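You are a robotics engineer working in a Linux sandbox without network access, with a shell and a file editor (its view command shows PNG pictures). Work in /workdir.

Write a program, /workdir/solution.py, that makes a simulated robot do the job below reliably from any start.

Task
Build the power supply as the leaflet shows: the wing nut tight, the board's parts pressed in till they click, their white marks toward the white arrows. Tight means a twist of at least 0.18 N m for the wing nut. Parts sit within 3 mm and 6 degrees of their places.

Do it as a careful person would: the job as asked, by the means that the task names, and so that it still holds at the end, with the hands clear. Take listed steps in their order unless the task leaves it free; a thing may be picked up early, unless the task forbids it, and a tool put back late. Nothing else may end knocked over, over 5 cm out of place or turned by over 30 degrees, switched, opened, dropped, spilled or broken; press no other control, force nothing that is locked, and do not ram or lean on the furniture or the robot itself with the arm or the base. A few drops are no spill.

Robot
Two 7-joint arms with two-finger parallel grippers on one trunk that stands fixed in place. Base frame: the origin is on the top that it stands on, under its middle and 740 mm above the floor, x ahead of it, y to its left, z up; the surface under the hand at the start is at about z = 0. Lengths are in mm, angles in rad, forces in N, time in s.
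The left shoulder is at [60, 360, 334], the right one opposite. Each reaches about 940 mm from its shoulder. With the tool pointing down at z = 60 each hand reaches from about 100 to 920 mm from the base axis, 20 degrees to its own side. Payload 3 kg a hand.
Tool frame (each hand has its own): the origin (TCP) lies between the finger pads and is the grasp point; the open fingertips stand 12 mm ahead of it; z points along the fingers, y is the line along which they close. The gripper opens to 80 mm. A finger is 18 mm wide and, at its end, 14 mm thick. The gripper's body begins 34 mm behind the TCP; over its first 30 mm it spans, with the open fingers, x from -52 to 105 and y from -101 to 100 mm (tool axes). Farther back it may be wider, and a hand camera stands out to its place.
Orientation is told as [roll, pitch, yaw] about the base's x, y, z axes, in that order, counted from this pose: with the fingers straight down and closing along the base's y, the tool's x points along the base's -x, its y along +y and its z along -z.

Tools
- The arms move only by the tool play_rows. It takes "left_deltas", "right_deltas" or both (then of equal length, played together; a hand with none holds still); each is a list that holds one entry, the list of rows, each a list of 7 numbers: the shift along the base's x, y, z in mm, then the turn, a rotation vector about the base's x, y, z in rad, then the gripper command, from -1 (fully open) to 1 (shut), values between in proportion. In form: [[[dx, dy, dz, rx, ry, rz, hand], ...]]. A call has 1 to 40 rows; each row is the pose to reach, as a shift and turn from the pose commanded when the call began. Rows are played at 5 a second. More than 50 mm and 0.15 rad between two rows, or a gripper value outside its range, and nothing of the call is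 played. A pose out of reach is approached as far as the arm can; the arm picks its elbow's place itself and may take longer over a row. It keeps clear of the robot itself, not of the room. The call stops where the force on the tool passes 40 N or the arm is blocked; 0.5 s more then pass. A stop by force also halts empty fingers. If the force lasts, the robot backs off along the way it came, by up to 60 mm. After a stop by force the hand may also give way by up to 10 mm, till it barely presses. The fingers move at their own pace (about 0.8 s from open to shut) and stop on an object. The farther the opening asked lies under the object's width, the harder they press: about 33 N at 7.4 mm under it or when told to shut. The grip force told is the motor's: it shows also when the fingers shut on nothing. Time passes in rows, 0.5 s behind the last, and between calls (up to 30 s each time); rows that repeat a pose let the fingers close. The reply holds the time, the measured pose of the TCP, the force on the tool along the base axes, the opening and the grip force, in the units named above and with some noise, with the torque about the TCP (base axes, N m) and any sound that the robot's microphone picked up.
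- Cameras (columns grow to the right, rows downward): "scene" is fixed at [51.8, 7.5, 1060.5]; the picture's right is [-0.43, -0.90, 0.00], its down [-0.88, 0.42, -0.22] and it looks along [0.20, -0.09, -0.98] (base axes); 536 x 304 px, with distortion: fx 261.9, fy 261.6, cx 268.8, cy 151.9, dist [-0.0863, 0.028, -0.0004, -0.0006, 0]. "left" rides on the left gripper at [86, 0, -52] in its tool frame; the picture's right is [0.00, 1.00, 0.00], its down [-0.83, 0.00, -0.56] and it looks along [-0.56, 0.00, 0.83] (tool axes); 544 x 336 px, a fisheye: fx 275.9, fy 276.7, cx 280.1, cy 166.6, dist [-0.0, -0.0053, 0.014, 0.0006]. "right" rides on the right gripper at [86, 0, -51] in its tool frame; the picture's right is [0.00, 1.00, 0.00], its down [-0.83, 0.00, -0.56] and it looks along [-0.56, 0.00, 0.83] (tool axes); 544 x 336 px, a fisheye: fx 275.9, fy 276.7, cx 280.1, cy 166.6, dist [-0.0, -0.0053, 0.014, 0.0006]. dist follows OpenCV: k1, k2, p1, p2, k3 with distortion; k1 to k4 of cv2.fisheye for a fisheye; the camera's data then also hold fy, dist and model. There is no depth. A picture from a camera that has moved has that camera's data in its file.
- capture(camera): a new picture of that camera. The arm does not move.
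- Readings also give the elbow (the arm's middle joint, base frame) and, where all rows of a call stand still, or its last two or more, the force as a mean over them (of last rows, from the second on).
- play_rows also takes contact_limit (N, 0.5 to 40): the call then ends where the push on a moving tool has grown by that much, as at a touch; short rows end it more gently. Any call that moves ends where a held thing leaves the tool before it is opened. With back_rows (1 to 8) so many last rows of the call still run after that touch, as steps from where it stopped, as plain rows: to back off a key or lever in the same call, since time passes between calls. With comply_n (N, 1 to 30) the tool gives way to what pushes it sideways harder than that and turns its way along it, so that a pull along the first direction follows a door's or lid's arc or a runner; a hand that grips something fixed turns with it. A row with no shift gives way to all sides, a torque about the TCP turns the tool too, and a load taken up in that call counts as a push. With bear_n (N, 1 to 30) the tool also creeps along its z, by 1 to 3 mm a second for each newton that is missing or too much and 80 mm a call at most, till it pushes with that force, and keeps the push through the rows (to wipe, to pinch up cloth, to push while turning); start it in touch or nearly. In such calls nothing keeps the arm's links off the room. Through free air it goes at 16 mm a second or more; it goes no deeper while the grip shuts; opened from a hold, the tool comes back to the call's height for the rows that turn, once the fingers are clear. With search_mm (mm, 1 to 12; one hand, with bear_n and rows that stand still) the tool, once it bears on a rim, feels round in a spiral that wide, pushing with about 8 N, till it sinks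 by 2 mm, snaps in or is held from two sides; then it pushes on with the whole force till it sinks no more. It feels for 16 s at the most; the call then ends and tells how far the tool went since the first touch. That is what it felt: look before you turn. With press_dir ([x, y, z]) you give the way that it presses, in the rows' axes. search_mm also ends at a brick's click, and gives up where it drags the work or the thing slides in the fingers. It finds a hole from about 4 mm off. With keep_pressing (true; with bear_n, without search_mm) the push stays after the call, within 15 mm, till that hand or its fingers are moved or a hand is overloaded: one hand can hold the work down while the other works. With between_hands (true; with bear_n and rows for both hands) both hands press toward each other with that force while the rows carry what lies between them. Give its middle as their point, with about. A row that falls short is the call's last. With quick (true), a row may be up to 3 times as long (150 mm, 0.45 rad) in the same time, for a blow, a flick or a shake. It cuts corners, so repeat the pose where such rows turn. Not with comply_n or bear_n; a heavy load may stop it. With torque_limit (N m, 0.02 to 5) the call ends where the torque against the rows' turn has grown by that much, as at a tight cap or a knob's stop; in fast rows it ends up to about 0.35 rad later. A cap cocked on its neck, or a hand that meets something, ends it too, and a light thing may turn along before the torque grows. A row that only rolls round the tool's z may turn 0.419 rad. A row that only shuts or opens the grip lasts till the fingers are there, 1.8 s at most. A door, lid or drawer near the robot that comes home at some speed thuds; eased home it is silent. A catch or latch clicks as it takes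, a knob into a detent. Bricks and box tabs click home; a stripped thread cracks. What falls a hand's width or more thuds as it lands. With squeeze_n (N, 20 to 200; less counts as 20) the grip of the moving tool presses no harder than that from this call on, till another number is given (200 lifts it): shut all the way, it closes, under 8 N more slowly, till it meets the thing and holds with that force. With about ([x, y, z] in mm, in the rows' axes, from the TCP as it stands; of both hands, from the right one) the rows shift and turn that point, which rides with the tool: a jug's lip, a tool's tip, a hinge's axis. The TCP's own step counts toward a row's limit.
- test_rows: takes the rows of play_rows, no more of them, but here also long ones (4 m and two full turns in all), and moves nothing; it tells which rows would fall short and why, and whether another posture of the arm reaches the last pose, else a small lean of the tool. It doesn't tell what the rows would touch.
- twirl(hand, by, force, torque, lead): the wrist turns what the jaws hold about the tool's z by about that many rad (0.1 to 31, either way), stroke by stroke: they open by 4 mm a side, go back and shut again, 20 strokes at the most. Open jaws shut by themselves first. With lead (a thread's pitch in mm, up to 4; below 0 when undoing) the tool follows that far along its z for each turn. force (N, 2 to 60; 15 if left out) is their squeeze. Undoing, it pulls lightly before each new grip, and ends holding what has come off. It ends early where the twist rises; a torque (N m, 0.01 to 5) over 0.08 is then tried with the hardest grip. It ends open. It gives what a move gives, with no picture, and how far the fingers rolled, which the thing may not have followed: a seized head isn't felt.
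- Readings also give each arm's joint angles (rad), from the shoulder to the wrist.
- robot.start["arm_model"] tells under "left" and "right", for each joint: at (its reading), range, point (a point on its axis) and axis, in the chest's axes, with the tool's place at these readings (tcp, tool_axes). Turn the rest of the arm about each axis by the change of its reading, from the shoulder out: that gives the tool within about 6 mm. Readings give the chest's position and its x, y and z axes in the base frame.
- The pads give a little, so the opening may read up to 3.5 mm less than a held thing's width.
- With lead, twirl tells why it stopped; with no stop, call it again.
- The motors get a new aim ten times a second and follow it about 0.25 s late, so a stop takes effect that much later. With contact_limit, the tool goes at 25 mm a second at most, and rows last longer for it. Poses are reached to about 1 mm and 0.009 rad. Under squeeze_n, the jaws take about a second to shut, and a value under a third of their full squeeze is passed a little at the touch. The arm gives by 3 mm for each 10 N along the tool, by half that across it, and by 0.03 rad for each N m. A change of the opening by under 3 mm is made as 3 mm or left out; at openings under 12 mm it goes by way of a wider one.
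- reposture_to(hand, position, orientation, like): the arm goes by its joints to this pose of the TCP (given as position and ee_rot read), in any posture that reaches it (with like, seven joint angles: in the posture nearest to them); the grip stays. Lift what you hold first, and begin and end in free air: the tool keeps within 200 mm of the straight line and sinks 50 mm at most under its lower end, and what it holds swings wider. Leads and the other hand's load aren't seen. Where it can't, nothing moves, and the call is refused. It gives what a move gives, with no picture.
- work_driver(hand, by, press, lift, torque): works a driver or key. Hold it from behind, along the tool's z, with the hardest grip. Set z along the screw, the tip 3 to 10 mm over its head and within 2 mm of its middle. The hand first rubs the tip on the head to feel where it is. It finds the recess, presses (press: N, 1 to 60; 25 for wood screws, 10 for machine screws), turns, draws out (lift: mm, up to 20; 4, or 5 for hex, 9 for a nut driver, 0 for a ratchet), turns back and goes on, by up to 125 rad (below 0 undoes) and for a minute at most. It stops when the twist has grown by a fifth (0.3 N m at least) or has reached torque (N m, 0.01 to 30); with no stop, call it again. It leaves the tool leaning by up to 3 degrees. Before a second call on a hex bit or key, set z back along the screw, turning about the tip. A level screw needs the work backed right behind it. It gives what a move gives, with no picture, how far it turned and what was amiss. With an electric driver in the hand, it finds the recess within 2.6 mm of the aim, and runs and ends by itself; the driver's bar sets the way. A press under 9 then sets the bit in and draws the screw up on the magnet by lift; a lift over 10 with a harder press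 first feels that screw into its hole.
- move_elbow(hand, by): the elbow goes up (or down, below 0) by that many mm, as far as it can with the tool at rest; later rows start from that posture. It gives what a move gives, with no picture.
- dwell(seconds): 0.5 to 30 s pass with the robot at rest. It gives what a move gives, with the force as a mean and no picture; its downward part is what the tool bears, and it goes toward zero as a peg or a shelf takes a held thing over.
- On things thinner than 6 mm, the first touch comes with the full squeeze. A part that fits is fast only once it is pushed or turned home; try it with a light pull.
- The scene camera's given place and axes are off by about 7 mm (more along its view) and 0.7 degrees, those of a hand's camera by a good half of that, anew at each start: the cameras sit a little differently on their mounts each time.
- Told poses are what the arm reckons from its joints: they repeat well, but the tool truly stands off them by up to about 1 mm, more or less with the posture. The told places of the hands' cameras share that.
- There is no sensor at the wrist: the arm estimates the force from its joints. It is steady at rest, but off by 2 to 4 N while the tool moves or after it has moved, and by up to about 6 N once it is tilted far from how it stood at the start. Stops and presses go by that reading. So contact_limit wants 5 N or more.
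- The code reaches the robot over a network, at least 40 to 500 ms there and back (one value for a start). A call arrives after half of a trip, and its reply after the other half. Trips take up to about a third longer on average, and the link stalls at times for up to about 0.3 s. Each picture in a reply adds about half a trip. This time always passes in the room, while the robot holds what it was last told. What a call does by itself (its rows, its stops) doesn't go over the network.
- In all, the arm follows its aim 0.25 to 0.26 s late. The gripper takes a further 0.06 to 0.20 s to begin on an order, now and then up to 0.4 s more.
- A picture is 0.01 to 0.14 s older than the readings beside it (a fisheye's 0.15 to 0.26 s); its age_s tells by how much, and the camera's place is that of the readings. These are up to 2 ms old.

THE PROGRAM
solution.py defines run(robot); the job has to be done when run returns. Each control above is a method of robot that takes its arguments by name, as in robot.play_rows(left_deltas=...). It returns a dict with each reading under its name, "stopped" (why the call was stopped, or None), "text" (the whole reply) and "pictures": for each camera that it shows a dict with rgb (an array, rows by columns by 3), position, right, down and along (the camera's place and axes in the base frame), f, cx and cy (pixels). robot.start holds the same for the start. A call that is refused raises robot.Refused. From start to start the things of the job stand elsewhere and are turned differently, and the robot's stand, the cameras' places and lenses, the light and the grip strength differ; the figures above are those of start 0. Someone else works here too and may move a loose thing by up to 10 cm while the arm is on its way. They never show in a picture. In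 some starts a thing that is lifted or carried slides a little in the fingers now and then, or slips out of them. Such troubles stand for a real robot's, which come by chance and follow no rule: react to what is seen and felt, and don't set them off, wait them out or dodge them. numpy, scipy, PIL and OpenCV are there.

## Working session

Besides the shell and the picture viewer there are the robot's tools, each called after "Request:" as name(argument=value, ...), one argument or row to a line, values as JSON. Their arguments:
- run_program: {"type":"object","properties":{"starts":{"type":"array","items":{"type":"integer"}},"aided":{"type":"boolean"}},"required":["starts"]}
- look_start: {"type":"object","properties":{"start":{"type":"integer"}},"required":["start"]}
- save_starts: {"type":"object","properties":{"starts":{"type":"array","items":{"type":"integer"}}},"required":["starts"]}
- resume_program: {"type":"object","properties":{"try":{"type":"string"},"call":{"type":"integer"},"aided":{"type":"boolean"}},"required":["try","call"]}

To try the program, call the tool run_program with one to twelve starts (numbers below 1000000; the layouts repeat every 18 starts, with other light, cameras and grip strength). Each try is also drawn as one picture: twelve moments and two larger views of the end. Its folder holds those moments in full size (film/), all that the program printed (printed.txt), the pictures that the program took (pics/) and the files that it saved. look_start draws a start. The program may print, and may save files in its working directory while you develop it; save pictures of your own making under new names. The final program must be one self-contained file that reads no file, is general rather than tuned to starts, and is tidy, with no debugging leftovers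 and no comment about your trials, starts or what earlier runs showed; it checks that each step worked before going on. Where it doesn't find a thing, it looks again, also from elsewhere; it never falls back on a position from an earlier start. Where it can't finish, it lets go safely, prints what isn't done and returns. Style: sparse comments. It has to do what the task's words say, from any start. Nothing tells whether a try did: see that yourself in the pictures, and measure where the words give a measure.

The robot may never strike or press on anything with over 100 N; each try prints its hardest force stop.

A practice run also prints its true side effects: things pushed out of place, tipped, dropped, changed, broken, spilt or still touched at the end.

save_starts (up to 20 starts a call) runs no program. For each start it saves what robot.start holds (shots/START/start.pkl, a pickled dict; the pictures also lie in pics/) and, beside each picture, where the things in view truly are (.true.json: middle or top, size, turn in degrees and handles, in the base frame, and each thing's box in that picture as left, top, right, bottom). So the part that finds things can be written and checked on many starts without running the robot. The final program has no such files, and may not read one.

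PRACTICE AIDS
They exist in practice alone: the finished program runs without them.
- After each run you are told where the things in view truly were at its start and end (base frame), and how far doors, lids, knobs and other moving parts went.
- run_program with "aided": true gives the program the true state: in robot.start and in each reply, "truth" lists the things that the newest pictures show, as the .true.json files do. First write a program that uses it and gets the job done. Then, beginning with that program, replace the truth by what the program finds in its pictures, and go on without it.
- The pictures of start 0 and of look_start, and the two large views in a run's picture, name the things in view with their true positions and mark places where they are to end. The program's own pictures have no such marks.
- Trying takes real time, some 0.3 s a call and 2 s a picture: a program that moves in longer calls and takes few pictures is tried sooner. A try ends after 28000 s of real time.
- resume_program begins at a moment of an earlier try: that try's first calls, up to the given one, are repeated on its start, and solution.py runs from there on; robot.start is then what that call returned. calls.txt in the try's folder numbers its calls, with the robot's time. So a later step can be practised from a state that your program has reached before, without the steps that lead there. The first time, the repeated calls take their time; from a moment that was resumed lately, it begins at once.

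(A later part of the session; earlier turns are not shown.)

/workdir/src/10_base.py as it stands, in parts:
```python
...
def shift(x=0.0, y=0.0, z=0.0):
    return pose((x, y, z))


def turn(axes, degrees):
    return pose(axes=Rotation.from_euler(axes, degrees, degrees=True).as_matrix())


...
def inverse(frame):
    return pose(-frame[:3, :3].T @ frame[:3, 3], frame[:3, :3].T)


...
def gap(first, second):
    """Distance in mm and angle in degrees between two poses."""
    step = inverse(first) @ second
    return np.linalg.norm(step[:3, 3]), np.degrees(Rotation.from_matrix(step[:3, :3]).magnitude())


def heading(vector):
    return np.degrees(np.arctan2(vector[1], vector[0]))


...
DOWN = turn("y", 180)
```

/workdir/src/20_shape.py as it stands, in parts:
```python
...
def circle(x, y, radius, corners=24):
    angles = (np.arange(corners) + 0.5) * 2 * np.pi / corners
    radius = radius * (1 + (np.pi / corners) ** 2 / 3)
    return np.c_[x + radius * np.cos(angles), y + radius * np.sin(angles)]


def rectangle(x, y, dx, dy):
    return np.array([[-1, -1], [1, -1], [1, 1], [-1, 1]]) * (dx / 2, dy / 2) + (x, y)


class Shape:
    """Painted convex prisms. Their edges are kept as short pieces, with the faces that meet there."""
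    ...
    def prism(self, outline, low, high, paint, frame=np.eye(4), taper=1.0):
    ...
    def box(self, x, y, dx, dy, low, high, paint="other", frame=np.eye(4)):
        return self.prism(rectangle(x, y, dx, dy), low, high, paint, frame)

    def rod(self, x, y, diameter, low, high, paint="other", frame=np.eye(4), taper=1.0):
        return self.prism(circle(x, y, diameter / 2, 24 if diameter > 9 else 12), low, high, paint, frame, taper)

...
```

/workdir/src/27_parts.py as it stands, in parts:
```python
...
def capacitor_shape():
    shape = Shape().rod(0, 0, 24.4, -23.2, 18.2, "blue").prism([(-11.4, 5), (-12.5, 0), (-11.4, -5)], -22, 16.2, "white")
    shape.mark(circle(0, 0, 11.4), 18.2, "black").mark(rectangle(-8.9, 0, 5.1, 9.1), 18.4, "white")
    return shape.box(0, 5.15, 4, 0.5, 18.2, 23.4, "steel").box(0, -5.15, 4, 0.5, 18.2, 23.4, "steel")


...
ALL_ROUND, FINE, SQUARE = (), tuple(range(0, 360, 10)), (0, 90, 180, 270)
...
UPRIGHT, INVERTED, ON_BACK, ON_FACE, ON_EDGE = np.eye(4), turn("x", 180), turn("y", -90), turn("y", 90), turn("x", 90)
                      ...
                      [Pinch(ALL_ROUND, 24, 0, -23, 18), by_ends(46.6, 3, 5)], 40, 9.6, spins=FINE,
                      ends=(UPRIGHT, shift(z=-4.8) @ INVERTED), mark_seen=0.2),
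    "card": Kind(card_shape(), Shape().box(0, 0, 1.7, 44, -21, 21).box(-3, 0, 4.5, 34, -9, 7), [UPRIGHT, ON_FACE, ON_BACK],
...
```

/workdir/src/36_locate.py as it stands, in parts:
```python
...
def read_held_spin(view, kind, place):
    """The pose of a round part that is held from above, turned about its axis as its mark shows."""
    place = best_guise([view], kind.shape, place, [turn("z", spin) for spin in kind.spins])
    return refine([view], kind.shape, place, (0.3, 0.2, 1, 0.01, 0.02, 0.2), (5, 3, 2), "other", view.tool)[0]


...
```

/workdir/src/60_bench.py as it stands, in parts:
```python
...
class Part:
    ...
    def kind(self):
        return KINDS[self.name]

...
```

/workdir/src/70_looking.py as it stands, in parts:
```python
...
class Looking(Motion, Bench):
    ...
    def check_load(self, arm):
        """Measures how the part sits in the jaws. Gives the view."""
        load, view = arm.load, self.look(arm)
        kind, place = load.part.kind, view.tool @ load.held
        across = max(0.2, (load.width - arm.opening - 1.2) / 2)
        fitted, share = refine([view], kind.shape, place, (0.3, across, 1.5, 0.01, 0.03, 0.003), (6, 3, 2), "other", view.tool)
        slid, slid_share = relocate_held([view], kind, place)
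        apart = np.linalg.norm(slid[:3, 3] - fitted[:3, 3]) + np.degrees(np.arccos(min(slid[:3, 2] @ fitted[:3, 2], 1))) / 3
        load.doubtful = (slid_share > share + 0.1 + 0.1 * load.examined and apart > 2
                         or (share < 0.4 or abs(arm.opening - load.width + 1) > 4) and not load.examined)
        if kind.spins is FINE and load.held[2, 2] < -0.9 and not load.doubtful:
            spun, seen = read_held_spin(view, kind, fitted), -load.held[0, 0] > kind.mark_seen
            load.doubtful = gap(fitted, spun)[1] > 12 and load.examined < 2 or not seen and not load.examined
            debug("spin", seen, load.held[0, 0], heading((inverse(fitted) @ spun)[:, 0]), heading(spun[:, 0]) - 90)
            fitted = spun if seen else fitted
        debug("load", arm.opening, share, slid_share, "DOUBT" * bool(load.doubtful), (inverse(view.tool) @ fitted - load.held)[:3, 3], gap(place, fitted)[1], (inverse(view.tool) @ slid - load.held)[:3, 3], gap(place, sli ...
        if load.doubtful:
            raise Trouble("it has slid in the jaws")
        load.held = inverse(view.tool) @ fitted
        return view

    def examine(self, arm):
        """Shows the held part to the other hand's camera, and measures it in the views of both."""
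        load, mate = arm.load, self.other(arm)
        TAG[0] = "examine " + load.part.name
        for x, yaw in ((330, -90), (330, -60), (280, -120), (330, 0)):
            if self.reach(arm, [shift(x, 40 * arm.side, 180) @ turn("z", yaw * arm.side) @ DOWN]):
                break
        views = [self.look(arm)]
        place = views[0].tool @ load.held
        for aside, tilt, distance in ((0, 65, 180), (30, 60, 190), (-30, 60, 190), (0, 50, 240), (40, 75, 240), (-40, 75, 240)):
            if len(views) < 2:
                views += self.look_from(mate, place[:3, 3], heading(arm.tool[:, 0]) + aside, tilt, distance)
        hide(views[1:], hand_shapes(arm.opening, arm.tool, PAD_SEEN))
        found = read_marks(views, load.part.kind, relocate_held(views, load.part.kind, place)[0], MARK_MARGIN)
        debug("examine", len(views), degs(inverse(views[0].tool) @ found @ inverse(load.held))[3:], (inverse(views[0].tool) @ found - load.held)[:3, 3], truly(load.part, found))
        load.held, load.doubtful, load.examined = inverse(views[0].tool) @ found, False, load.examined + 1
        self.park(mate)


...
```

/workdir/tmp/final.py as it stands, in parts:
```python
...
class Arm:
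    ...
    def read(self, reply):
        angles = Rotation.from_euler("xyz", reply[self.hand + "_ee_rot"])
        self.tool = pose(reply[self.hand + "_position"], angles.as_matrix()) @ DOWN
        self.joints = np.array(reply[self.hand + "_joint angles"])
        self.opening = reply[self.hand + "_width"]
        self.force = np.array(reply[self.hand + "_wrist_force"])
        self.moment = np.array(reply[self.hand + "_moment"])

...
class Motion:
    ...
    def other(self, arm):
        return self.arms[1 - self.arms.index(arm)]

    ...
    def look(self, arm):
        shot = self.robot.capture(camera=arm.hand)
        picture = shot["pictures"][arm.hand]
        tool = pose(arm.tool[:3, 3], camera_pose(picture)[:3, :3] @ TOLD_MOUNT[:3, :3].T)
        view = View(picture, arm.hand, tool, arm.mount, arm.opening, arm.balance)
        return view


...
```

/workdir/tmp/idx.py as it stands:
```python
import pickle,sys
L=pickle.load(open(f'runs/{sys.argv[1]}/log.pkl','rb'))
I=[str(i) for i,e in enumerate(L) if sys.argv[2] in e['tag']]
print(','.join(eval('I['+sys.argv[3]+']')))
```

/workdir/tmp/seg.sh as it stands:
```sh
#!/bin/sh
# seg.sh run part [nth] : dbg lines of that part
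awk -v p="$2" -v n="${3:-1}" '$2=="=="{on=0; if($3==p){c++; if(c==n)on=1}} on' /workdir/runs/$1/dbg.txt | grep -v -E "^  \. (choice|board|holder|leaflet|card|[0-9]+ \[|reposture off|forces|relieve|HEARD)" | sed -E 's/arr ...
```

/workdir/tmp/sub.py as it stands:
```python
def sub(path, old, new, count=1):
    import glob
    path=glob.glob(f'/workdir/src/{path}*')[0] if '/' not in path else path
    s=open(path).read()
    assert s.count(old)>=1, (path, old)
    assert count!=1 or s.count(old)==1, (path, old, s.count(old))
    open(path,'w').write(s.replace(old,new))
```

```bash
cd /workdir && cat > tmp/e1.py <<'E'
exec(open('tmp/sub.py').read())
sub('27','''    shape = Shape().rod(0, 0, 24.4, -23.2, 18.2, "blue").prism([(-11.4, 5), (-12.5, 0), (-11.4, -5)], -22, 16.2, "white")
    shape.mark(circle(0, 0, 11.4), 18.2, "black").mark(rectangle(-8.9, 0, 5.1, 9.1), 18.4, "white")
    return shape.box(0, 5.15, 4, 0.5, 18.2, 23.4, "steel").box(0, -5.15, 4, 0.5, 18.2, 23.4, "steel")
''','''    shape = Shape().rod(0, 0, 25, -22.7, 16.2, "blue").rod(0, 0, 25, 16.2, 18.6, "blue", taper=0.85)
    shape.prism([(-11.86, 4.87), (-12.71, 1.66), (-12.71, -1.66), (-11.86, -4.87)], -22.1, 16.2, "white")
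    shape.mark(circle(0, 0, 10.63), 18.6, "black").mark(rectangle(-9, 0, 5.05, 8.45), 18.8, "white")
    return shape.box(0, 5, 3.8, 1.1, 18.6, 23.2, "steel").box(0, -5, 3.8, 1.1, 18.6, 23.2, "steel")
''')
sub('27','shift(z=-4.8) @ INVERTED','shift(z=-4.1) @ INVERTED')
sub('70','''        """Shows the held part to the other hand's camera, and measures it in the views of both."""
        load, mate = arm.load, self.other(arm)
''','''        """Shows the held part to the other hand's camera, a hidden mark foremost, and measures it in the views of both."""
        load, mate = arm.load, self.other(arm)
        mark = heading(load.held[:, 0]) if load.spins_freely and not load.shows_mark else 0
        about = mark - np.clip(mark, -35, 35)
''')
sub('70','turn("z", yaw * arm.side) @ DOWN]):\n                break\n        views = [self.look(arm)]','turn("z", yaw * arm.side + about) @ DOWN]):\n                break\n        views = [self.look(arm)]')
sub('70','heading(arm.tool[:, 0]) + aside, tilt','heading(arm.tool[:, 0]) - about + aside, tilt')
sub('70','''        load.held, load.doubtful, load.examined = inverse(views[0].tool) @ found, False, load.examined + 1
''','''        load.held, load.examined = inverse(views[0].tool) @ found, load.examined + 1
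        load.doubtful = load.spins_freely and not load.shows_mark and gap(place, found)[1] > 20 and load.examined < 3
''')
sub('70','''        if kind.spins is FINE and load.held[2, 2] < -0.9 and not load.doubtful:
            spun, seen = read_held_spin(view, kind, fitted), -load.held[0, 0] > kind.mark_seen
''','''        if load.spins_freely and not load.doubtful:
            spun, seen = read_held_spin(view, kind, fitted), load.shows_mark
''')
E
python tmp/e1.py; grep -n "class Load" -B2 -A16 src/*.py
```

```text
src/60_bench.py-22-
src/60_bench.py-23-@dataclass
src/60_bench.py:24:class Load:
src/60_bench.py-25-    part: Part
src/60_bench.py-26-    held: np.ndarray            # the part in the tool's frame
src/60_bench.py-27-    width: float
src/60_bench.py-28-    doubtful: bool = False
src/60_bench.py-29-    examined: int = 0
src/60_bench.py-30-    misfits: int = 0
src/60_bench.py-31-
src/60_bench.py-32-    def ball(self):
src/60_bench.py-33-        return np.r_[self.held[:3, 3], np.linalg.norm(self.part.kind.bulk.corners, axis=1).max()]
src/60_bench.py-34-
src/60_bench.py-35-    def grasp(self):
src/60_bench.py-36-        return Grasp(inverse(self.held), self.width, 0, ())
src/60_bench.py-37-
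src/60_bench.py-38-
src/60_bench.py-39-def level_yaw(place):
src/60_bench.py-40-    """The yaw about a part's axis at which the jaws close level."""
```

```bash
cd /workdir && F='reposture off\|choice\|astray None\|locate'; tmp/seg.sh 030_start21 relay 1 200 | grep -v "$F" | tail -9; tmp/seg.sh 030_start21 disc 1 200 | grep -v "$F" | tail -16;  tmp/seg.sh 030_start21 sink 1 170 | grep -v "$F" | head -50
```

```text
marks [0. 0. 0.]
load 26.9 0.8 0.8 [-0.0 -0.1 -0.1] 0.5 [-0.5 -0.2 0.2 ] 0.5 (([-0.6, -0.4, 0. ]), -64.0, 51)
load 26.9 0.8 0.8 [-0.0 -0.0 0.1] 2.1 [-0.3 -0.0 0.4] 2.4 (([0.4, -0.4 , 0.0]), -90.0, 1)
load 26.9 0.7 0.7 [-0.0 0.0 0.2] 0.1 [-0.3 0. 0.4] 0.1 (([-0.2, -0.0, -0.8]), -90.0, 3)
touch 10.6 [0.1 0.3 ] [0.2 -0.4 4.4] ["stopped in row 4 (left hand): the force on the tool changed by as much as was asked; the commanded pose now lies on the row's line, as far along as th"]
search 4.9 [2.5 -0.0] [2.7 0.2 4.6] ['the left tool went since the first touch: [-0.3, 2.0, -4.3]', 'stopped in row 4 (left hand): it sank and bears again, or is held from two sides; the commanded pos
touch 5.0 [-0.9 0.2] [2.7 1.3 4. ] ["stopped in row 3 (left hand): the force on the tool changed by as much as was asked; the commanded pose now lies on the row's line, as far along as th"]
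press 1.8 [-1.1 0.2] [-1. 4. 27.8] 26.9 []
fitted 0.8 0.7 2.4 [-0.6 0.3 -0.0 -1.8 -0.2 -1.6] (([0.2, -1.3, -1.7]), -90.0, 4)
grip 48.8 50 [0.6 -0.1 -0.1 -0.0 0.0 0.1] 45.2
load 48.8 0.9 0.9 [-0.0 0.0 -0.1] 1.0 [-0.3 0.0 0.1] 1.0 (([-0.4, -0.2, -0.1]), 171.0, 1)
load 48.4 0.4 0.5 [-0.2 0.1 -1.2] 2.0 [-1.8 0.1 0.7] 3.8 (([-0.4, 1. , 5.9 ]), 51.0, 2)
load 48.4 0.5 0.5 [-0.0 -0.0 0.2] 1.2 [-1.9 -0.2 1.5] 0.2 (([-0.0, 0.6 , 5.8]), 51.0, 4)
touch 8.4 [0.6 0.2] [0.9 0. 2.3] ["stopped in row 12 (left hand): the force on the tool changed by as much as was asked; the commanded pose now lies on the row's line, as far along as t"]
search 6.5 [1.0 1.1] [-0.2 -0.2 3. ] ['the left tool went since the first touch: [-0.6, 1.1, -0.6]', 'stopped in row 4 (left hand): it sank and bears again, or is held from two sides; the commanded po
touch 6.5 [-0.3 -0.1 ] [0.1 0.7 2.3] ["stopped in row 3 (left hand): the force on the tool changed by as much as was asked; the commanded pose now lies on the row's line, as far along as th"]
search 6.5 [-1.6 -0.2] [-2. 1. 4.9] ['the left tool went since the first touch: [1.1, -0.8, 0.1]', 'stopped in row 4 (left hand): it sank and bears again, or is held from two sides; the commanded pose
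TROUBLE it did not go home
examine 2 [-0.5 -0.7 0.0] [-5.9 0.3 2.9] (([0.4, -5.6, 2.7]), -9.0, 3)
refused left [-0.6 0.4 1.6 2.5 -0.1 0.9 0.3] [-0.5 -0.0 1.5 2.5 0.9 0.7 0.6] [-1.2 -0.1 -0.0 2.0 -0.0 1.2 0.0] [91.1]
load 48.4 0.4 0.4 [0.0 0.0 0.1] 1.0 [0.8 -0.1 0.8] 4.2 (([4.8, 3.0, 2.0]), 111.0, 2)
load 48.4 0.5 0.5 [0.0 -0.0 1.9] 4.3 [2.2 0.1 0.4] 5.8 (([4.6, 3.3, 0.1]), 111.0, 1)
touch 27.0 [-3.9 -0.5] [1. 0.9 3.6] ["stopped in row 3 (left hand): the force on the tool changed by as much as was asked; the commanded pose now lies on the row's line, as far along as th"]
search 2.1 [-5.6 1.0] [-0.1 1.3 2. ] ['the left tool went since the first touch: [4.3, 3.3, -24.6]', 'stopped in row 4 (left hand): it sank and bears again, or is held from two sides; the commanded po
fitted 0.9 0.4 0.7 [-0.3 -0.2 -0.1 0.3 0.1 -0.6 ] (([0.7, -0.6, -1.3]), 111.0, 0)
== sink 181 1125.2
inspect sink 2 0.6 3.0 [447.3 -44.3 10.5] 89.8 (([0.3, -0.3, -0.4]), 81.0, 90)
plan plan_handover right (1, 0, -90) [-2.5 0. -13. ] 0.3 43
close_in 26 0.8 2.2 [-0.0 -0.4 0.8 0.1 -0.2 0.0] (([1.1, -0.8, -0.3]), 81.0, 90)
close_in 0 0.7 0.8 [-0.9 -0.3 0.4 0.0 -0.0 0.1] (([0.7, -0.7, 0.5]), 81.0, 90)
close_in None 0.0 0.0 [-0.9 -0.3 0.4 0.0 -0.0 0.1] (([0.7, -0.7, 0.5]), 81.0, 90)
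TROUBLE it has gone
inspect sink 2 0.7 3.3 [448.7 -44.2 10.1] 90.1 (([1.7, -0.2, -0.8]), 81.0, 90)
plan plan_handover right (1, 0, -90) [-3.5 0. -13. ] 0.3 43
close_in 26 0.8 2.4 [-0.0 -0.7 -0.3 -0.1 -0.0 0. ] (([1.2, -0.9, -0.8]), 81.0, 90)
close_in 0 0.7 0.9 [-0.6 -0.6 -0.7 0.0 0.1 -0.1] (([0.9, -0.7, -0.1]), 81.0, 90)
close_in None 0.0 0.0 [-0.6 -0.6 -0.7 0.0 0.1 -0.1] (([0.9, -0.7, -0.1]), 81.0, 90)
TROUBLE it has gone
inspect sink 2 0.7 3.1 [447.4 -44.4 10.8] 89.9 (([0.4, -0.4, -0.1]), 81.0, 90)
plan plan_handover right (1, 0, -90) [-2.5 0. -13. ] 0.3 43
close_in 26 0.8 2.2 [-0.0 -0.2 0.5 0.3 0.1 -0.2] (([0.9, -0.8, -0.1]), 81.0, 90)
close_in 0 0.6 0.8 [-0.2 -0.2 0.4 0.3 0.2 -0.1] (([0.8, -0.7, 0.1 ]), 81.0, 90)
close_in None 0.0 0.0 [-0.2 -0.2 0.4 0.3 0.2 -0.1] (([0.8, -0.7, 0.1 ]), 81.0, 90)
TROUBLE it has gone
inspect sink 2 0.8 3.3 [448.2 -44.0 10.3] 89.7 (([1.2, -0.0, -0.6]), 81.0, 90)
plan plan_handover right (1, 0, -90) [-2.5 0. -13. ] 0.3 43
close_in 26 0.7 2.2 [-0.0 -0.8 -0.0 0. 0.0 -0.2 ] (([1.1, -0.8, -0.6]), 81.0, 90)
close_in 0 0.7 0.9 [-0.8 -0.7 -0.4 -0.0 0.2 -0.3 ] (([0.7, -0.7, 0.1]), 81.0, 90)
close_in None 0.0 0.0 [-0.8 -0.7 -0.4 -0.0 0.2 -0.3 ] (([0.7, -0.7, 0.1]), 81.0, 90)
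TROUBLE it has gone
inspect sink 2 0.7 2.9 [446.9 -44.1 10.7] 90.0 (([-0.0, -0.1, -0.2]), 81.0, 90)
plan plan_handover right (1, 0, -90) [-2.5 0. -11. ] 0.1 43
close_in 26 0.8 2.3 [-0.0 -0.4 0.9 -0.0 0.1 -0.1] (([0.7, -0.7, -0.2]), 81.0, 90)
close_in 0 0.7 0.9 [-1. -0.4 0.5 -0.2 0.2 0.0] (([0.3, -0.6, 0.7]), 81.0, 90)
close_in None 0.0 0.0 [-1. -0.4 0.5 -0.2 0.2 0.0] (([0.3, -0.6, 0.7]), 81.0, 90)
TROUBLE it has gone
inspect sink 2 0.8 3.3 [448.3 -44.4 10.3] 90.2 (([1.3, -0.4, -0.6]), 81.0, 90)
plan plan_handover left (1, 0, -90) [-2.5 0. -13. ] 0.3 43
close_in 26 0.8 2.4 [0.0 -0.0 -0.6 -0.0 0.1 -0.3] (([0.7, -0.3, -0.7]), 81.0, 90)
close_in 0 0.7 1.3 [0.4 0.0 -0.3 -0.0 -0.0 -0.4] (([1.0, -0.3, -1.1]), 81.0, 90)
close_in None 0.4 -0.1 [0.2 0.1 -0.5 0.0 0.1 -0.4] (([0.8, -0.2, -0.9 ]), 81.0, 90)
grip 29.6 30 [0.3 -0.1 0.4 0.2 0. -0.0] 45.3
load 29.6 0.9 0.9 [0.0 0.0 -0.1] 0.8 [0.2 0.0 -0.2] 0.8 (([0.3, -0.2, -0.1]), 81.0, 90)
handover 2.6 (0, 90, 0) [-0. -0. 9.] 0.0 [325.9 10.8 164.1]
load 29.6 0.9 0.9 [0.0 -0. -0.0] 0.0 [0.3 0.0 -0.1] 0.0 (([-0.6, -0.9, 0.0]), 1.0, 55)
close_in 26 0.9 1.8 [-0.2 0.2 0.2 -0.0 -0.1 0.0] (([-0.3, -0.9, 0.1]), 1.0, 55)
close_in 0 0.8 1.8 [-0.5 -0.3 1.1 -0.0 -0.1 0.0] (([-0.2, -1.3, 1.1]), 1.0, 55)
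close_in None 0.8 1.8 [-0.5 -0.4 1.3 -0.1 -0.2 0.0] (([-0.3 , -1.5, 1.3]), 1.0, 55)
grip 20.3 21 [0.3 0.2 0.3 0.1 0.2 0.0] 44.9
marks [0. 0. 0.]
load 20.3 0.8 0.8 [-0.0 -0.2 -0.2] 0.6 [-0.7 -0.2 0.3] 0.5 (([-0.4, -1.0, 1.1]), 1.0, 55)
load 20.3 0.8 0.8 [-0.0 -0.1 0.0] 0.4 [-0.6 -0.1 0.5] 0.4 (([0.6, -1.3, 0.9 ]), 90.0, 1)
load 20.3 0.8 0.8 [-0.0 0. 0.0] 0.1 [0.1 0. -0.1] 0.1 (([0.1, -0.8 , 2.0]), 90.0, 0)
touch 18.2 [0.8 0.0] [0.1 -3. -2.7] ["stopped in row 5 (right hand): the force on the tool changed by as much as was asked; the commanded pose now lies on the row's line,
search 0.3 [1.6 0. ] [2.4 -2.2 -0.6] ['the right tool went since the first touch: [0.2, -0.8, -17.6]', 'heard: snap', 'stopped in row 4 (right hand): it sank and bears ag
```

```bash
cd /workdir && tmp/seg.sh 030_start21 relay 1 420 | grep -v 'reposture off\|choice\|locate' | tail -8; grep -n "clicked" src/*.py; python tmp/idx.py 030_start21 "pick sink" :3;  python tmp/idx.py 030_start21 "disc" :;  python tmp/idx.py 030_start21 "fit relay" :; sed -n 60,106p src/32_search.py
```

```text
load 26.9 0.8 0.8 [-0.0 -0.0 0.1] 2.1 [-0.3 -0.0 0.4] 2.4 (([0.4, -0.4 , 0.0]), -90.0, 1)
load 26.9 0.7 0.7 [-0.0 0.0 0.2] 0.1 [-0.3 0. 0.4] 0.1 (([-0.2, -0.0, -0.8]), -90.0, 3)
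touch 10.6 [0.1 0.3 ] [0.2 -0.4 4.4] ["stopped in row 4 (left hand): the force on the tool changed by as much as was asked; the commanded pose now lies on the row's line, as far along as th"]
search 4.9 [2.5 -0.0] [2.7 0.2 4.6] ['the left tool went since the first touch: [-0.3, 2.0, -4.3]', 'stopped in row 4 (left hand): it sank and bears again, or is held from two sides; the commanded pose is now the measured one']
touch 5.0 [-0.9 0.2] [2.7 1.3 4. ] ["stopped in row 3 (left hand): the force on the tool changed by as much as was asked; the commanded pose now lies on the row's line, as far along as th"]
press 1.8 [-1.1 0.2] [-1. 4. 27.8] 26.9 []
astray None 8.2 0.2 [0.6 0.2 0.2 2.6 -0.3 0.1 -0.3]
fitted 0.8 0.7 2.4 [-0.6 0.3 -0.0 -1.8 -0.2 -1.6] (([0.2, -1.3, -1.7]), -90.0, 4)
src/55_motion.py:19:        self.reply, self.clicked = robot.start, False
src/55_motion.py:33:        self.clicked |= any(line.startswith("heard") and ("snap" in line or "click" in line)
src/80_fitting.py:92:        self.clicked = False
src/80_fitting.py:120:            if self.height(arm) > before - 1.5 or self.clicked or self.height(arm) < depth + 4:
src/80_fitting.py:140:            if self.height(arm) < load.part.kind.travel - 1.5 or self.clicked:
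src/80_fitting.py:144:            if self.clicked:
src/80_fitting.py:219:        if share < 0.35 and not self.clicked:
103,104,105
36,37,38,39,40,41,42,43,44,45,46,47,48
160,161,162


def colour_scores(view, shape, places, shifts=np.zeros((1, 3)), samples=900):
    """How well the picture's colours suit the shape at each place, for each of its shifts; in mm^2 of evidence.

    Its main paint counts only as far as it stands out from what lies around it, such as a shadow."""
    odds, to_camera = view.odds, inverse(view.camera)
    scores = np.zeros((len(places), shifts.shape[-2]))
    for row, place, steps in zip(scores, places, np.broadcast_to(shifts, (*scores.shape, 3))):
        seen, (pixels, step) = to_camera @ place, pixels_over(view, shape, place, samples)
        rays = view.rays(pixels)
        depth, paint, _ = shape.cast(seen, rays)
        hidden = cast(view.obstacles(), rays)[0]
        shown, around = depth < hidden, np.isinf(depth) & np.isinf(hidden)
        if shown.any():
            areas = (depth[shown] * step / view.focal[0]) ** 2
            totals = np.bincount(paint[shown], areas)
            moves = view.pixels(place[:3, 3] + steps) - view.project(seen[:3, 3])
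            columns, rows = np.moveaxis(np.rint(pixels + moves[:, None]).astype(int), -1, 0)
            found = odds[np.where(shown, paint, totals.argmax()),
                         np.clip(rows, 0, odds.shape[1] - 1), np.clip(columns, 0, odds.shape[2] - 1)]
            row[:] = found[:, shown] @ areas - totals.max() * np.maximum(found[:, around], 0).sum(1) / (around.sum() + 1)
    return scores


def pattern_misfits(view, shape, places):
    """How badly the shape's paints suit the picture at places that share one outline, with light and shade fitted; in mm^2."""
    pixels, step = pixels_over(view, shape, places[0], 2500)
    pixels = pixels[view.inside(pixels)]
    rays = view.rays(pixels)
    depth, paint, normal = map(np.array, zip(*(shape.cast(inverse(view.camera) @ place, rays) for place in places)))
    shown = np.all(depth < cast(view.obstacles(), rays)[0], 0)
    if shown.sum() < 20:
        return np.zeros(len(places))
    paint = paint[:, shown]
    excess = np.log(np.maximum(sample(view.rgb, pixels[shown]), 0) + 6) - np.log(COLOURS[paint] + 6)
    trust = np.ones(paint.shape)
    light = np.dstack([paint == PAINT[name] for name in ("white", "steel", "black")] + [trust, normal[:, shown]])
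    for _ in range(3):
        weighted = light.transpose(0, 2, 1) * trust[:, None]
        gains = np.linalg.solve(weighted @ light + np.diag([1, 1, 20, 0.1, 10, 10, 10]), weighted @ excess.mean(2, keepdims=True))
        gains[:, 0] = np.maximum(gains[:, 0], gains[:, 2] - DIMMEST)
        trust = 1 / (1 + SHARP * np.mean((excess - light @ gains) ** 2, 2))
    return -np.log(trust) @ (depth[0, shown] * step / view.focal[0]) ** 2


DIMMEST, SHARP = 1.5, 4
```

```bash
cd /workdir && python show.py 030_start21 104,105,42,43,44,45,160,162 100; cp tmp/a.png tmp/b.png; python - <<'E'
import pickle
L=pickle.load(open('runs/030_start21/log.pkl','rb'))
for i in (160,161,162): print(i,L[i]['time'],[t for t in L[i]['truth'] if 'relay' in t['name']])
print([t for t in L[-1]['truth'] if 'relay' in t['name']], L[-1]['time'])
E
grep -n "snap\|click" runs/030_start21/calls.txt | tail -12; tail -5 runs/030_start21/calls.txt | cut -c1-200
```

```text
160 1814.0 [{'name': 'plug-in relay', 'centre': [299.0, 2.0, 96.0], 'size': [28.0, 28.0, 36.0], 'yaw': -90.0, 'tilt': 1, 'foot_top_z': [78.0, 115.0]}]
161 1818.4 [{'name': 'plug-in relay', 'centre': [299.0, 3.0, 51.0], 'size': [28.0, 28.0, 36.0], 'yaw': -90.0, 'tilt': 3, 'foot_top_z': [32.0, 70.0]}]
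162 1840.5 [{'name': 'plug-in relay', 'centre': [299.0, 4.0, 37.0], 'size': [28.0, 28.0, 36.0], 'yaw': -90.0, 'tilt': 4, 'foot_top_z': [18.0, 56.0]}]
[{'name': 'plug-in relay', 'centre': [299.0, 4.0, 37.0], 'size': [28.0, 28.0, 36.0], 'yaw': -90.0, 'tilt': 4, 'foot_top_z': [18.0, 56.0]}] 2082.6
833 2083.0 s capture
834 2086.6 s reposture_to
835 2088.8 s reposture_to
836 2090.9 s reposture_to
837 2093.8 s reposture_to
```

View /workdir/tmp/b.png

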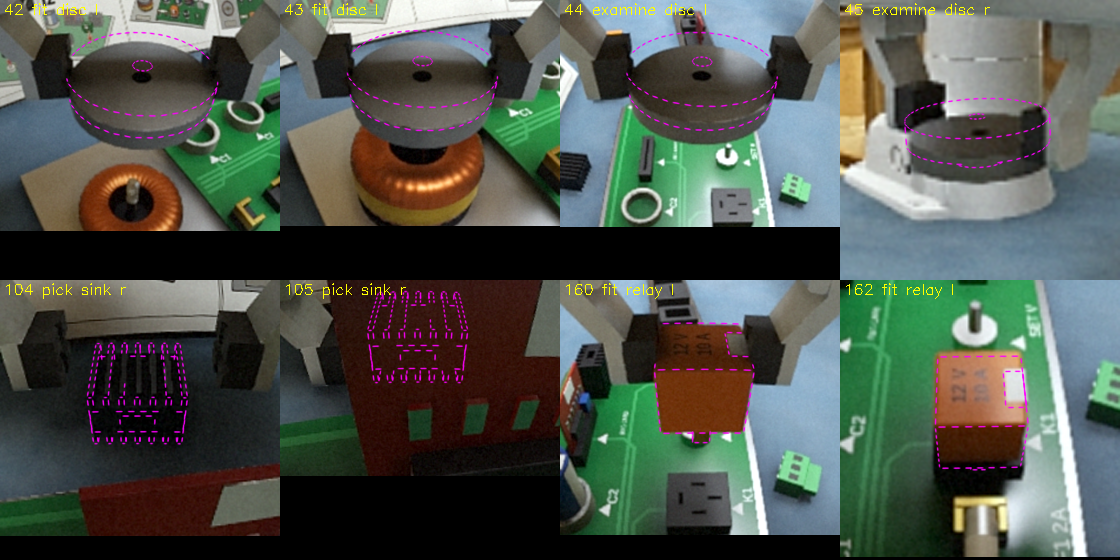

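```bash
cd /workdir && F='reposture off\|choice\|locate'; grep -n -i "force\|STOP" runs/030_start23/dbg.txt | grep -v "touch\|search\|forces" | cut -c1-260; tmp/seg.sh 030_start23 fuse 1 200 | grep -v "$F" | head -24; echo; grep -n -i "force\|STOP" runs/030_start33/dbg.txt | grep -v "touch\|search\|forces" | cut -c1-260;  tmp/seg.sh 030_start33 fuse 1 200 | grep -v "$F" | head -40; sed -n 14,120p src/55_motion.py
```

```text
282:  . stopped ['stops so far: 1, the hardest at 40 N', 'stopped in row 7 (right hand): the force on the tool passed its limit at 40 N (the readings are from after the stop); the commanded pose is now the me'] [-0.28  0.02  0.59]
294:  . press -0.19 [-0.13  0.02] [-7.3 -8.7 29.3] 8.8 ['stops so far: 1, the hardest at 40 N']
326:  . HEARD ['heard: snap', 'stops so far: 2, the hardest at 40 N', 'stopped in row 3 (left hand): the force on the tool passed its limit at 40 N (the readings are from after the stop); the commanded pose is now the mea']
327:  . press 1.12 [-0.31 -0.19] [ 0.8 -1.3 -0.4] 27.2 ['heard: snap', 'stops so far: 2, the hardest at 40 N', 'stopped in row 3 (left hand): the force on the tool passed its limit at 40 N (the readings are from after the stop); the commanded pose is now the m
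348:  . HEARD ['heard: snap', 'stops so far: 2, the hardest at 40 N']
349:  . press -1.89 [-0.05 -0.14] [-6.  -6.2 28.6] 22.8 ['heard: snap', 'stops so far: 2, the hardest at 40 N']
383:  . press -0.54 [-0.55 -0.45] [-5.3 13.5 29.2] 23.0 ['stops so far: 2, the hardest at 40 N']
== fuse 200 1170.4
inspect fuse 2 0.8 1.9 [293.4 -508.7 6.0] 0.1 (([-0.6 , -0.7, 1.0]), -121.0, 0)
plan plan_fitting right (0, 270, 0) [0. 0. 6.5] 1.3 23
close_in 26 0.8 1.6 [0.0 -0.1 -0.0 -0.1 0. 0.4] (([-0.5, -0.5, 0.9]), -121.0, 0)
close_in 0 0.8 1.1 [0.0 -0.3 -0.5 -0.0 0. 0.6] (([-0.4, -0.3, 0.5]), -121.0, 0)
stopped ['stops so far: 1, the hardest at 40 N', 'stopped in row 7 (right hand): the force on the tool passed its limit at 40 N (the readings are from after the stop); the commanded pose is now the me
close_in None 0.7 0.6 [0.0 -0.3 -0.4 0.2 -0. 0.4] (([-0.4, -0.3, 0.5]), -121.0, 0)
grip 8.6 10 [-0.2 -0.2 1.4 0.0 0.3 0.0] 43.4
load 8.6 0.8 0.8 [-0.0 -0.0 -0.0] 0.3 [-0.0 -0.0 0.0] 0.3 (([-0.6, -0.2, 0.0]), -121.0, 1)
refused right [0.9 -0.0 0.1 2.8 -0.9 -0.1 -0.1 ] [0.4 0.2 0.4 2.5 -0.2 0.4 -0.4] [-1.2 -0.1 -0.0 2.0 -0. 1.2 0. ] [32.0]
load 8.6 0.8 0.8 [-0.0 -0.1 0.0] 0.1 [-0.3 -0.1 0.2] 0.2 (([0.3, -0.4, 0.1]), -91.0, 1)
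load 8.6 0.8 0.8 [-0. 0.0 0. ] 0.0 [-0.0 0.0 0.0] 0.0 (([0.1, -0.6, 0.0]), -91.0, 1)
touch 4.3 [0.4 0.1] [0.1 -0.3 -1.7] ['stops so far: 1, the hardest at 40 N', "stopped in row 6 (right hand): the force on the tool changed by as much as was asked; the commanded pose now lies on the r
search 0.9 [0.4 0.0] [-0.4 -0.5 0.1] ['the right tool went since the first touch: [-0.1, 0.0, -3.2]', 'heard: snap', 'stops so far: 1, the hardest at 40 N', 'stopped in row 4 (right hand): it sank and
press -0.1 [-0.1 0.0] [-7.3 -8.7 29.3] 8.8 ['stops so far: 1, the hardest at 40 N']
astray None 8.0 0.1 [0.5 0.4 0.3 2.4 -0.4 0.2 -0.3]
fitted 0.7 0.9 1.2 [0.1 -0.0 0.9 1.2 -0. -0.3] (([0.7, -0.7, -0.7]), -90.0, 0)

296:  . HEARD ['heard: thud', 'stopped (right hand): the held thing left the tool; the commanded pose is now the measured one']
297:  . SLIPPED ['heard: thud', 'stopped (right hand): the held thing left the tool; the commanded pose is now the measured one'] [407.9   8.9 160.8]
340:  . press -0.48 [ 1.77 -0.26] [-5.2 -7.3 29.2] 8.7 ['stops so far: 1, the hardest at 40 N']
372:  . HEARD ['heard: snap', 'stops so far: 1, the hardest at 40 N']
373:  . press 0.39 [-0.61 -0.2 ] [-2.6  8.  28. ] 27.3 ['heard: snap', 'stops so far: 1, the hardest at 40 N']
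398:  . HEARD ['heard: snap', 'stops so far: 1, the hardest at 40 N']
399:  . press -1.59 [-0.34  0.29] [-7.9 -7.2 29.6] 22.9 ['heard: snap', 'stops so far: 1, the hardest at 40 N']
430:  . press -1.31 [-0.44 -0.43] [-3.4 12.  29.6] 22.6 ['stops so far: 1, the hardest at 40 N']
== fuse 230 1401.9
inspect fuse 2 0.8 1.8 [514.0 -292.4 5.1 ] 0.0 (([0.0, 0.5, 0.1 ]), -86.0, 0)
plan plan_fitting right (0, 90, 0) [-0. -0. 7.5] 1.7 23
close_in 26 0.8 1.4 [-0.2 -0.1 -0.0 0.0 -0. 0.5] (([-0.1, 0.4 , 0.0]), -86.0, 0)
close_in 0 0.8 1.1 [-0.2 -0.4 0.5 -0.1 -0.0 0.5] (([-0.1, 0.0, 0.6]), -86.0, 0)
close_in None 0.8 0.4 [-0.2 -0.4 0.5 -0.1 -0.0 0.3] (([-0.1, 0.0, 0.6]), -86.0, 0)
grip 8.7 10 [-0.1 0.0 0.0 -0.1 0.1 0.1] 40.3
load 8.7 0.8 0.8 [-0.0 0.1 -0.1] 0.0 [-0.2 0.1 0.0] 0.0 (([-0.7, 0.3, 0.9 ]), -86.0, 1)
SLIPPED ['heard: thud', 'stopped (right hand): the held thing left the tool; the commanded pose is now the measured one'] [407.9 8.9 160.8]
TROUBLE it slipped out of the jaws
inspect fuse 2 0.7 1.6 [472.7 -32.5 4.7] 0.0 (([-0.2, 1.4, -0.2]), 83.0, 53)
inspect fuse 2 0.7 1.5 [472.4 -33.1 4.3] 0.0 (([-0.5, 0.8, -0.6]), 83.0, 53)
drag right [6.4 49.5 0. ] 0.0 180.0
inspect fuse 2 0.8 2.1 [473.7 -31.9 5.3] 0.0 (([-0.3 , 0.0, 0.3]), 83.0, 45)
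drag right [6.0 49.6 0. ] 0.0 180.0
inspect fuse 2 0.8 2.1 [473.9 -28.2 4.5] 0.0 (([-0.0, 0.8 , -0.4]), 83.0, 45)
plan plan_moving right (1, 180, -10) [0.4 -0. 9.4] 2.2 45.2
close_in 26 0.7 0.8 [-0.5 0.2 0.0 -0.0 -0.0 -0.0] (([0.4, 0.5, -0.4 ]), 83.0, 45)
close_in 0 0.8 -0.3 [-0.3 0.1 0.3 0.1 -0.0 0.0] (([0.2, 0.5, -0.0]), 83.0, 45)
close_in None 0.6 0.0 [-0.4 0.1 0.2 0.0 -0.0 0.2] (([0.3, 0.5, -0.1]), 83.0, 45)
grip 37.2 38.2 [0.0 0.0 0.0 0.1 0.1 0.0] 40.2
load 37.2 0.8 0.8 [0.0 0.1 -0.0] 0.2 [0.3 0.1 -0.2] 0.4 (([0.4, 0.2, 0.2]), 83.0, 44)
lay [-0. -0. -1.] 0
inspect fuse 2 0.8 1.8 [539.5 -359.9 4.9] 0.0 (([-0.5 , 0.0, -0.0]), -1.0, 45)
plan plan_fitting right (0, 90, 0) [-0. -0. 7.5] 1.7 23
close_in 26 0.8 1.9 [0.1 -0.2 -0.0 0.1 -0. -0.5] (([-0.2, 0.1, -0.0]), -1.0, 45)
close_in 0 0.7 1.3 [0.2 -0.5 0.6 0.0 -0.0 -0.4] (([0.0, 0.2, 0.5]), -1.0, 45)
close_in None 0.7 0.4 [0.1 -0.4 0.4 0.1 0.0 -0.3] (([-0.0, 0.1, 0.4]), -1.0, 45)
grip 8.7 10 [-0.3 -0.5 0.8 0.0 -0.1 -0.2] 40.4
load 8.7 0.7 0.7 [-0.0 0.1 -0.1] 0.1 [-0.3 0.1 0.0] 0.2 (([0.3 , 0.3, 0.0]), -1.0, 45)
load 8.7 0.8 0.8 [0.0 0.0 1.1] 0.4 [0.2 0.0 0.9] 0.5 (([-0.9, 1.0, -0.1]), 91.0, 45)
load 8.7 0.8 0.8 [0.0 -0.0 0.0] 0.1 [0.1 -0.0 -0.0] 0.1 (([-0.1, 0.4, 0.8 ]), 91.0, 45)
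touch 7.5 [-0.2 -0.0] [-0.1 1.7 3.7] ['stops so far: 1, the hardest at 40 N', "stopped in row 3 (right hand): the force on the tool changed by as much as was asked; the commanded pose now lies on the 
search 0.8 [0.9 -0.2] [-0.6 -0.4 3.7] ['the right tool went since the first touch: [-0.1, 1.4, -6.8]', 'heard: snap', 'stops so far: 1, the hardest at 40 N', 'stopped in row 4 (right hand): it sank an
press -0.4 [1.7 -0.2] [-5.2 -7.3 29.2] 8.7 ['stops so far: 1, the hardest at 40 N']
astray None 8.0 0.1 [0.1 0.6 0.7 2.2 -0.9 0.5 -3.0]
fitted 0.8 0.5 0.6 [0.0 -0.4 0.3 -0.6 -0.0 0.1] (([-0.0, 0.3, -0.3]), 90.0, 45)

    def __init__(self, robot):
        self.robot = robot
        self.arms = [Arm(hand, robot.start) for hand in HANDS]
        self.random = np.random.default_rng(0)
        self.reply, self.clicked = robot.start, False

    def bulk(self):
        """Rough shapes and places of all that stands in the room."""
        raise NotImplementedError

    def other(self, arm):
        return self.arms[1 - self.arms.index(arm)]

    def call(self, control, **arguments):
        try:
            self.reply = getattr(self.robot, control)(**arguments)
        except self.robot.Refused as refusal:
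            raise Refusal(str(refusal)) from None
        self.clicked |= any(line.startswith("heard") and ("snap" in line or "click" in line)
                            for line in self.reply["text"].splitlines())
        readings = self.robot.dwell(seconds=1.5) if "left the tool" in self.reply["text"] else self.reply
        for arm in self.arms:
            arm.read(readings)
            if any(f"the {arm.hand} " in line and "leant on" in line for line in self.reply["text"].splitlines()):
                arm.refused.append(arm.joints)
        "heard" in self.reply["text"] and debug("HEARD", said(self))
        for arm in self.arms:
            if arm.load and arm.opening < 0.4:
                debug("SLIPPED", said(self), arm.tool[:3, 3])
                arm.load, arm.aim = None, arm.tool
                raise Lost("it slipped out of the jaws")

    def fixed_distance(self, points):
        room = [points[..., 2], CEILING - points[..., 2], points[..., 0] - BACK, segment_distance(points, *MAST) - 30]
        return np.min(room + [shape.distance(place, points) for shape, place in
                              FIXTURES + [(SIDE_TABLES, np.eye(4))] + self.bulk()], 0)

    def base_room(self, centres, radii):
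        """How far balls keep beyond the margin that the robot wants round the arms' bases."""
        return np.min([segment_distance(centres, arm.shoulder * (1, 1, 0), arm.shoulder) - radii
                       for arm in self.arms], (0, -1)) - BASE_MARGIN

    def clearance(self, arm, joints, with_hand=True, partner=None):
        """The room that the arm has in each posture. `partner` is a planned posture of the other arm.

        The robot wants a margin between its links. The hand's room at the things is left out unless `with_hand`."""
        mate, joints = self.other(arm), np.atleast_2d(joints)
        (centres, radii), (theirs, their_radii) = arm.balls(joints), mate.balls(mate.joints if partner is None else partner)

        def gaps(first, others, sizes):
            return ball_gaps(centres[:, first:], radii[first:], others, sizes).min(1) - LINK_MARGIN

        outer = slice(FIRST_FREE, None if with_hand else FIRST_HAND)
        room = [(self.fixed_distance(centres[:, outer]) - radii[outer]).min(1),
                gaps(FIRST_FREE, theirs[:, :FIRST_HAND - 1], their_radii[:FIRST_HAND - 1]),
                gaps(FIRST_FOREARM, centres[:, :10], radii[:10]), gaps(FIRST_WRIST, centres[:, 10:15], radii[10:15]),
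                ball_gaps(centres[:, outer], radii[outer], theirs[:, FIRST_HAND - 1:], their_radii[FIRST_HAND - 1:]).min(1)]
        wrist = slice(FIRST_WRIST, -1 if arm.load else None)
        room.append(self.base_room(centres[:, wrist], radii[wrist]))
        return np.min(room + [np.abs(joints - refused).max(1) * 200 - 25 for refused in arm.refused], 0)

    def postures(self, arm, stations, partner=None):
        """Postures at the first station from which the tool can glide through the others: (cost, joints), best first.

        The other arm is taken to be parked, unless `partner` gives its posture."""
        partner = self.other(arm).parking(stations[0][:3, 3]) if partner is None else partner
        seeds = self.random.uniform(arm.low, arm.high, (150, 7))
        seeds[:60, [1, 3, 5]] = self.random.normal((0, 2.2, 1), 0.4, (60, 3))
        seeds[:60, [0, 2, 4]] *= 0.4
        seeds[60:120, 1:6] = self.random.normal(np.repeat(CRAMPED, 20, 0), (0.3, 0.4, 0.1, 0.3, 0.2))
        seeds[60:120:2, [2, 4]] *= -1
        seeds[0] = arm.joints
        first, good, nimble = arm.solve(stations[0], seeds)
        first, nimble = first[good], nimble[good]
        if not len(first):
            return []
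        joints, slack = first, np.minimum(first - arm.low, arm.high - first)
        room = self.clearance(arm, first, partner=partner)
        for before, station in zip(stations, stations[1:]):
            distance, angle = gap(before, station)
            for step in blend(before, station, int(max(distance / 50, angle / 25)) + 1):
                moved, good, now_nimble = arm.solve(step, joints, 12)
                good &= np.abs(moved - joints).max(1) < 0.7
                joints, nimble = moved, np.minimum(nimble, now_nimble)
                slack = np.minimum(slack, np.minimum(joints - arm.low, arm.high - joints))
                room = np.minimum(room, np.where(good, self.clearance(arm, joints, False, partner), -1))
        cost = (12 * np.sum(np.maximum(0.45 - slack, 0) ** 2, 1) + 60 * np.maximum(0.2 - nimble, 0) ** 2
                + (np.maximum(40 - room, 0) / 30) ** 2 + 0.04 * np.sum((first - arm.joints) ** 2, 1)
                + 0.12 * np.sum(first[:, [2, 4]] ** 2, 1) + 0.05 * first[:, 0] ** 2)
        order = [k for k in np.argsort(cost) if room[k] > 3 and slack[k].min() > 0.1 and nimble[k] > 0.04]
        return [(cost[k], first[k]) for k in order]

    def route(self, arm, goal):
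        """Joint angles to pass on a clear way to the goal, or None."""
        ends = np.array([arm.joints, goal])
        tight = self.clearance(arm, ends)

        def free(first, last):
            line = np.linspace(first, last, int(np.abs(last - first).max() / 0.03) + 2)
            away = np.abs(line[:, None] - ends).max(2)
            needed = np.minimum(25, (np.minimum(tight, 25) - 2 + 40 * np.maximum(away - 0.1, 0)).min(1))
            return all(np.all(self.clearance(arm, line[k::4]) > needed[k::4])
                       for k in (0, 2, 1, 3) if k < len(line))

        if free(*ends):
            return [goal]
```

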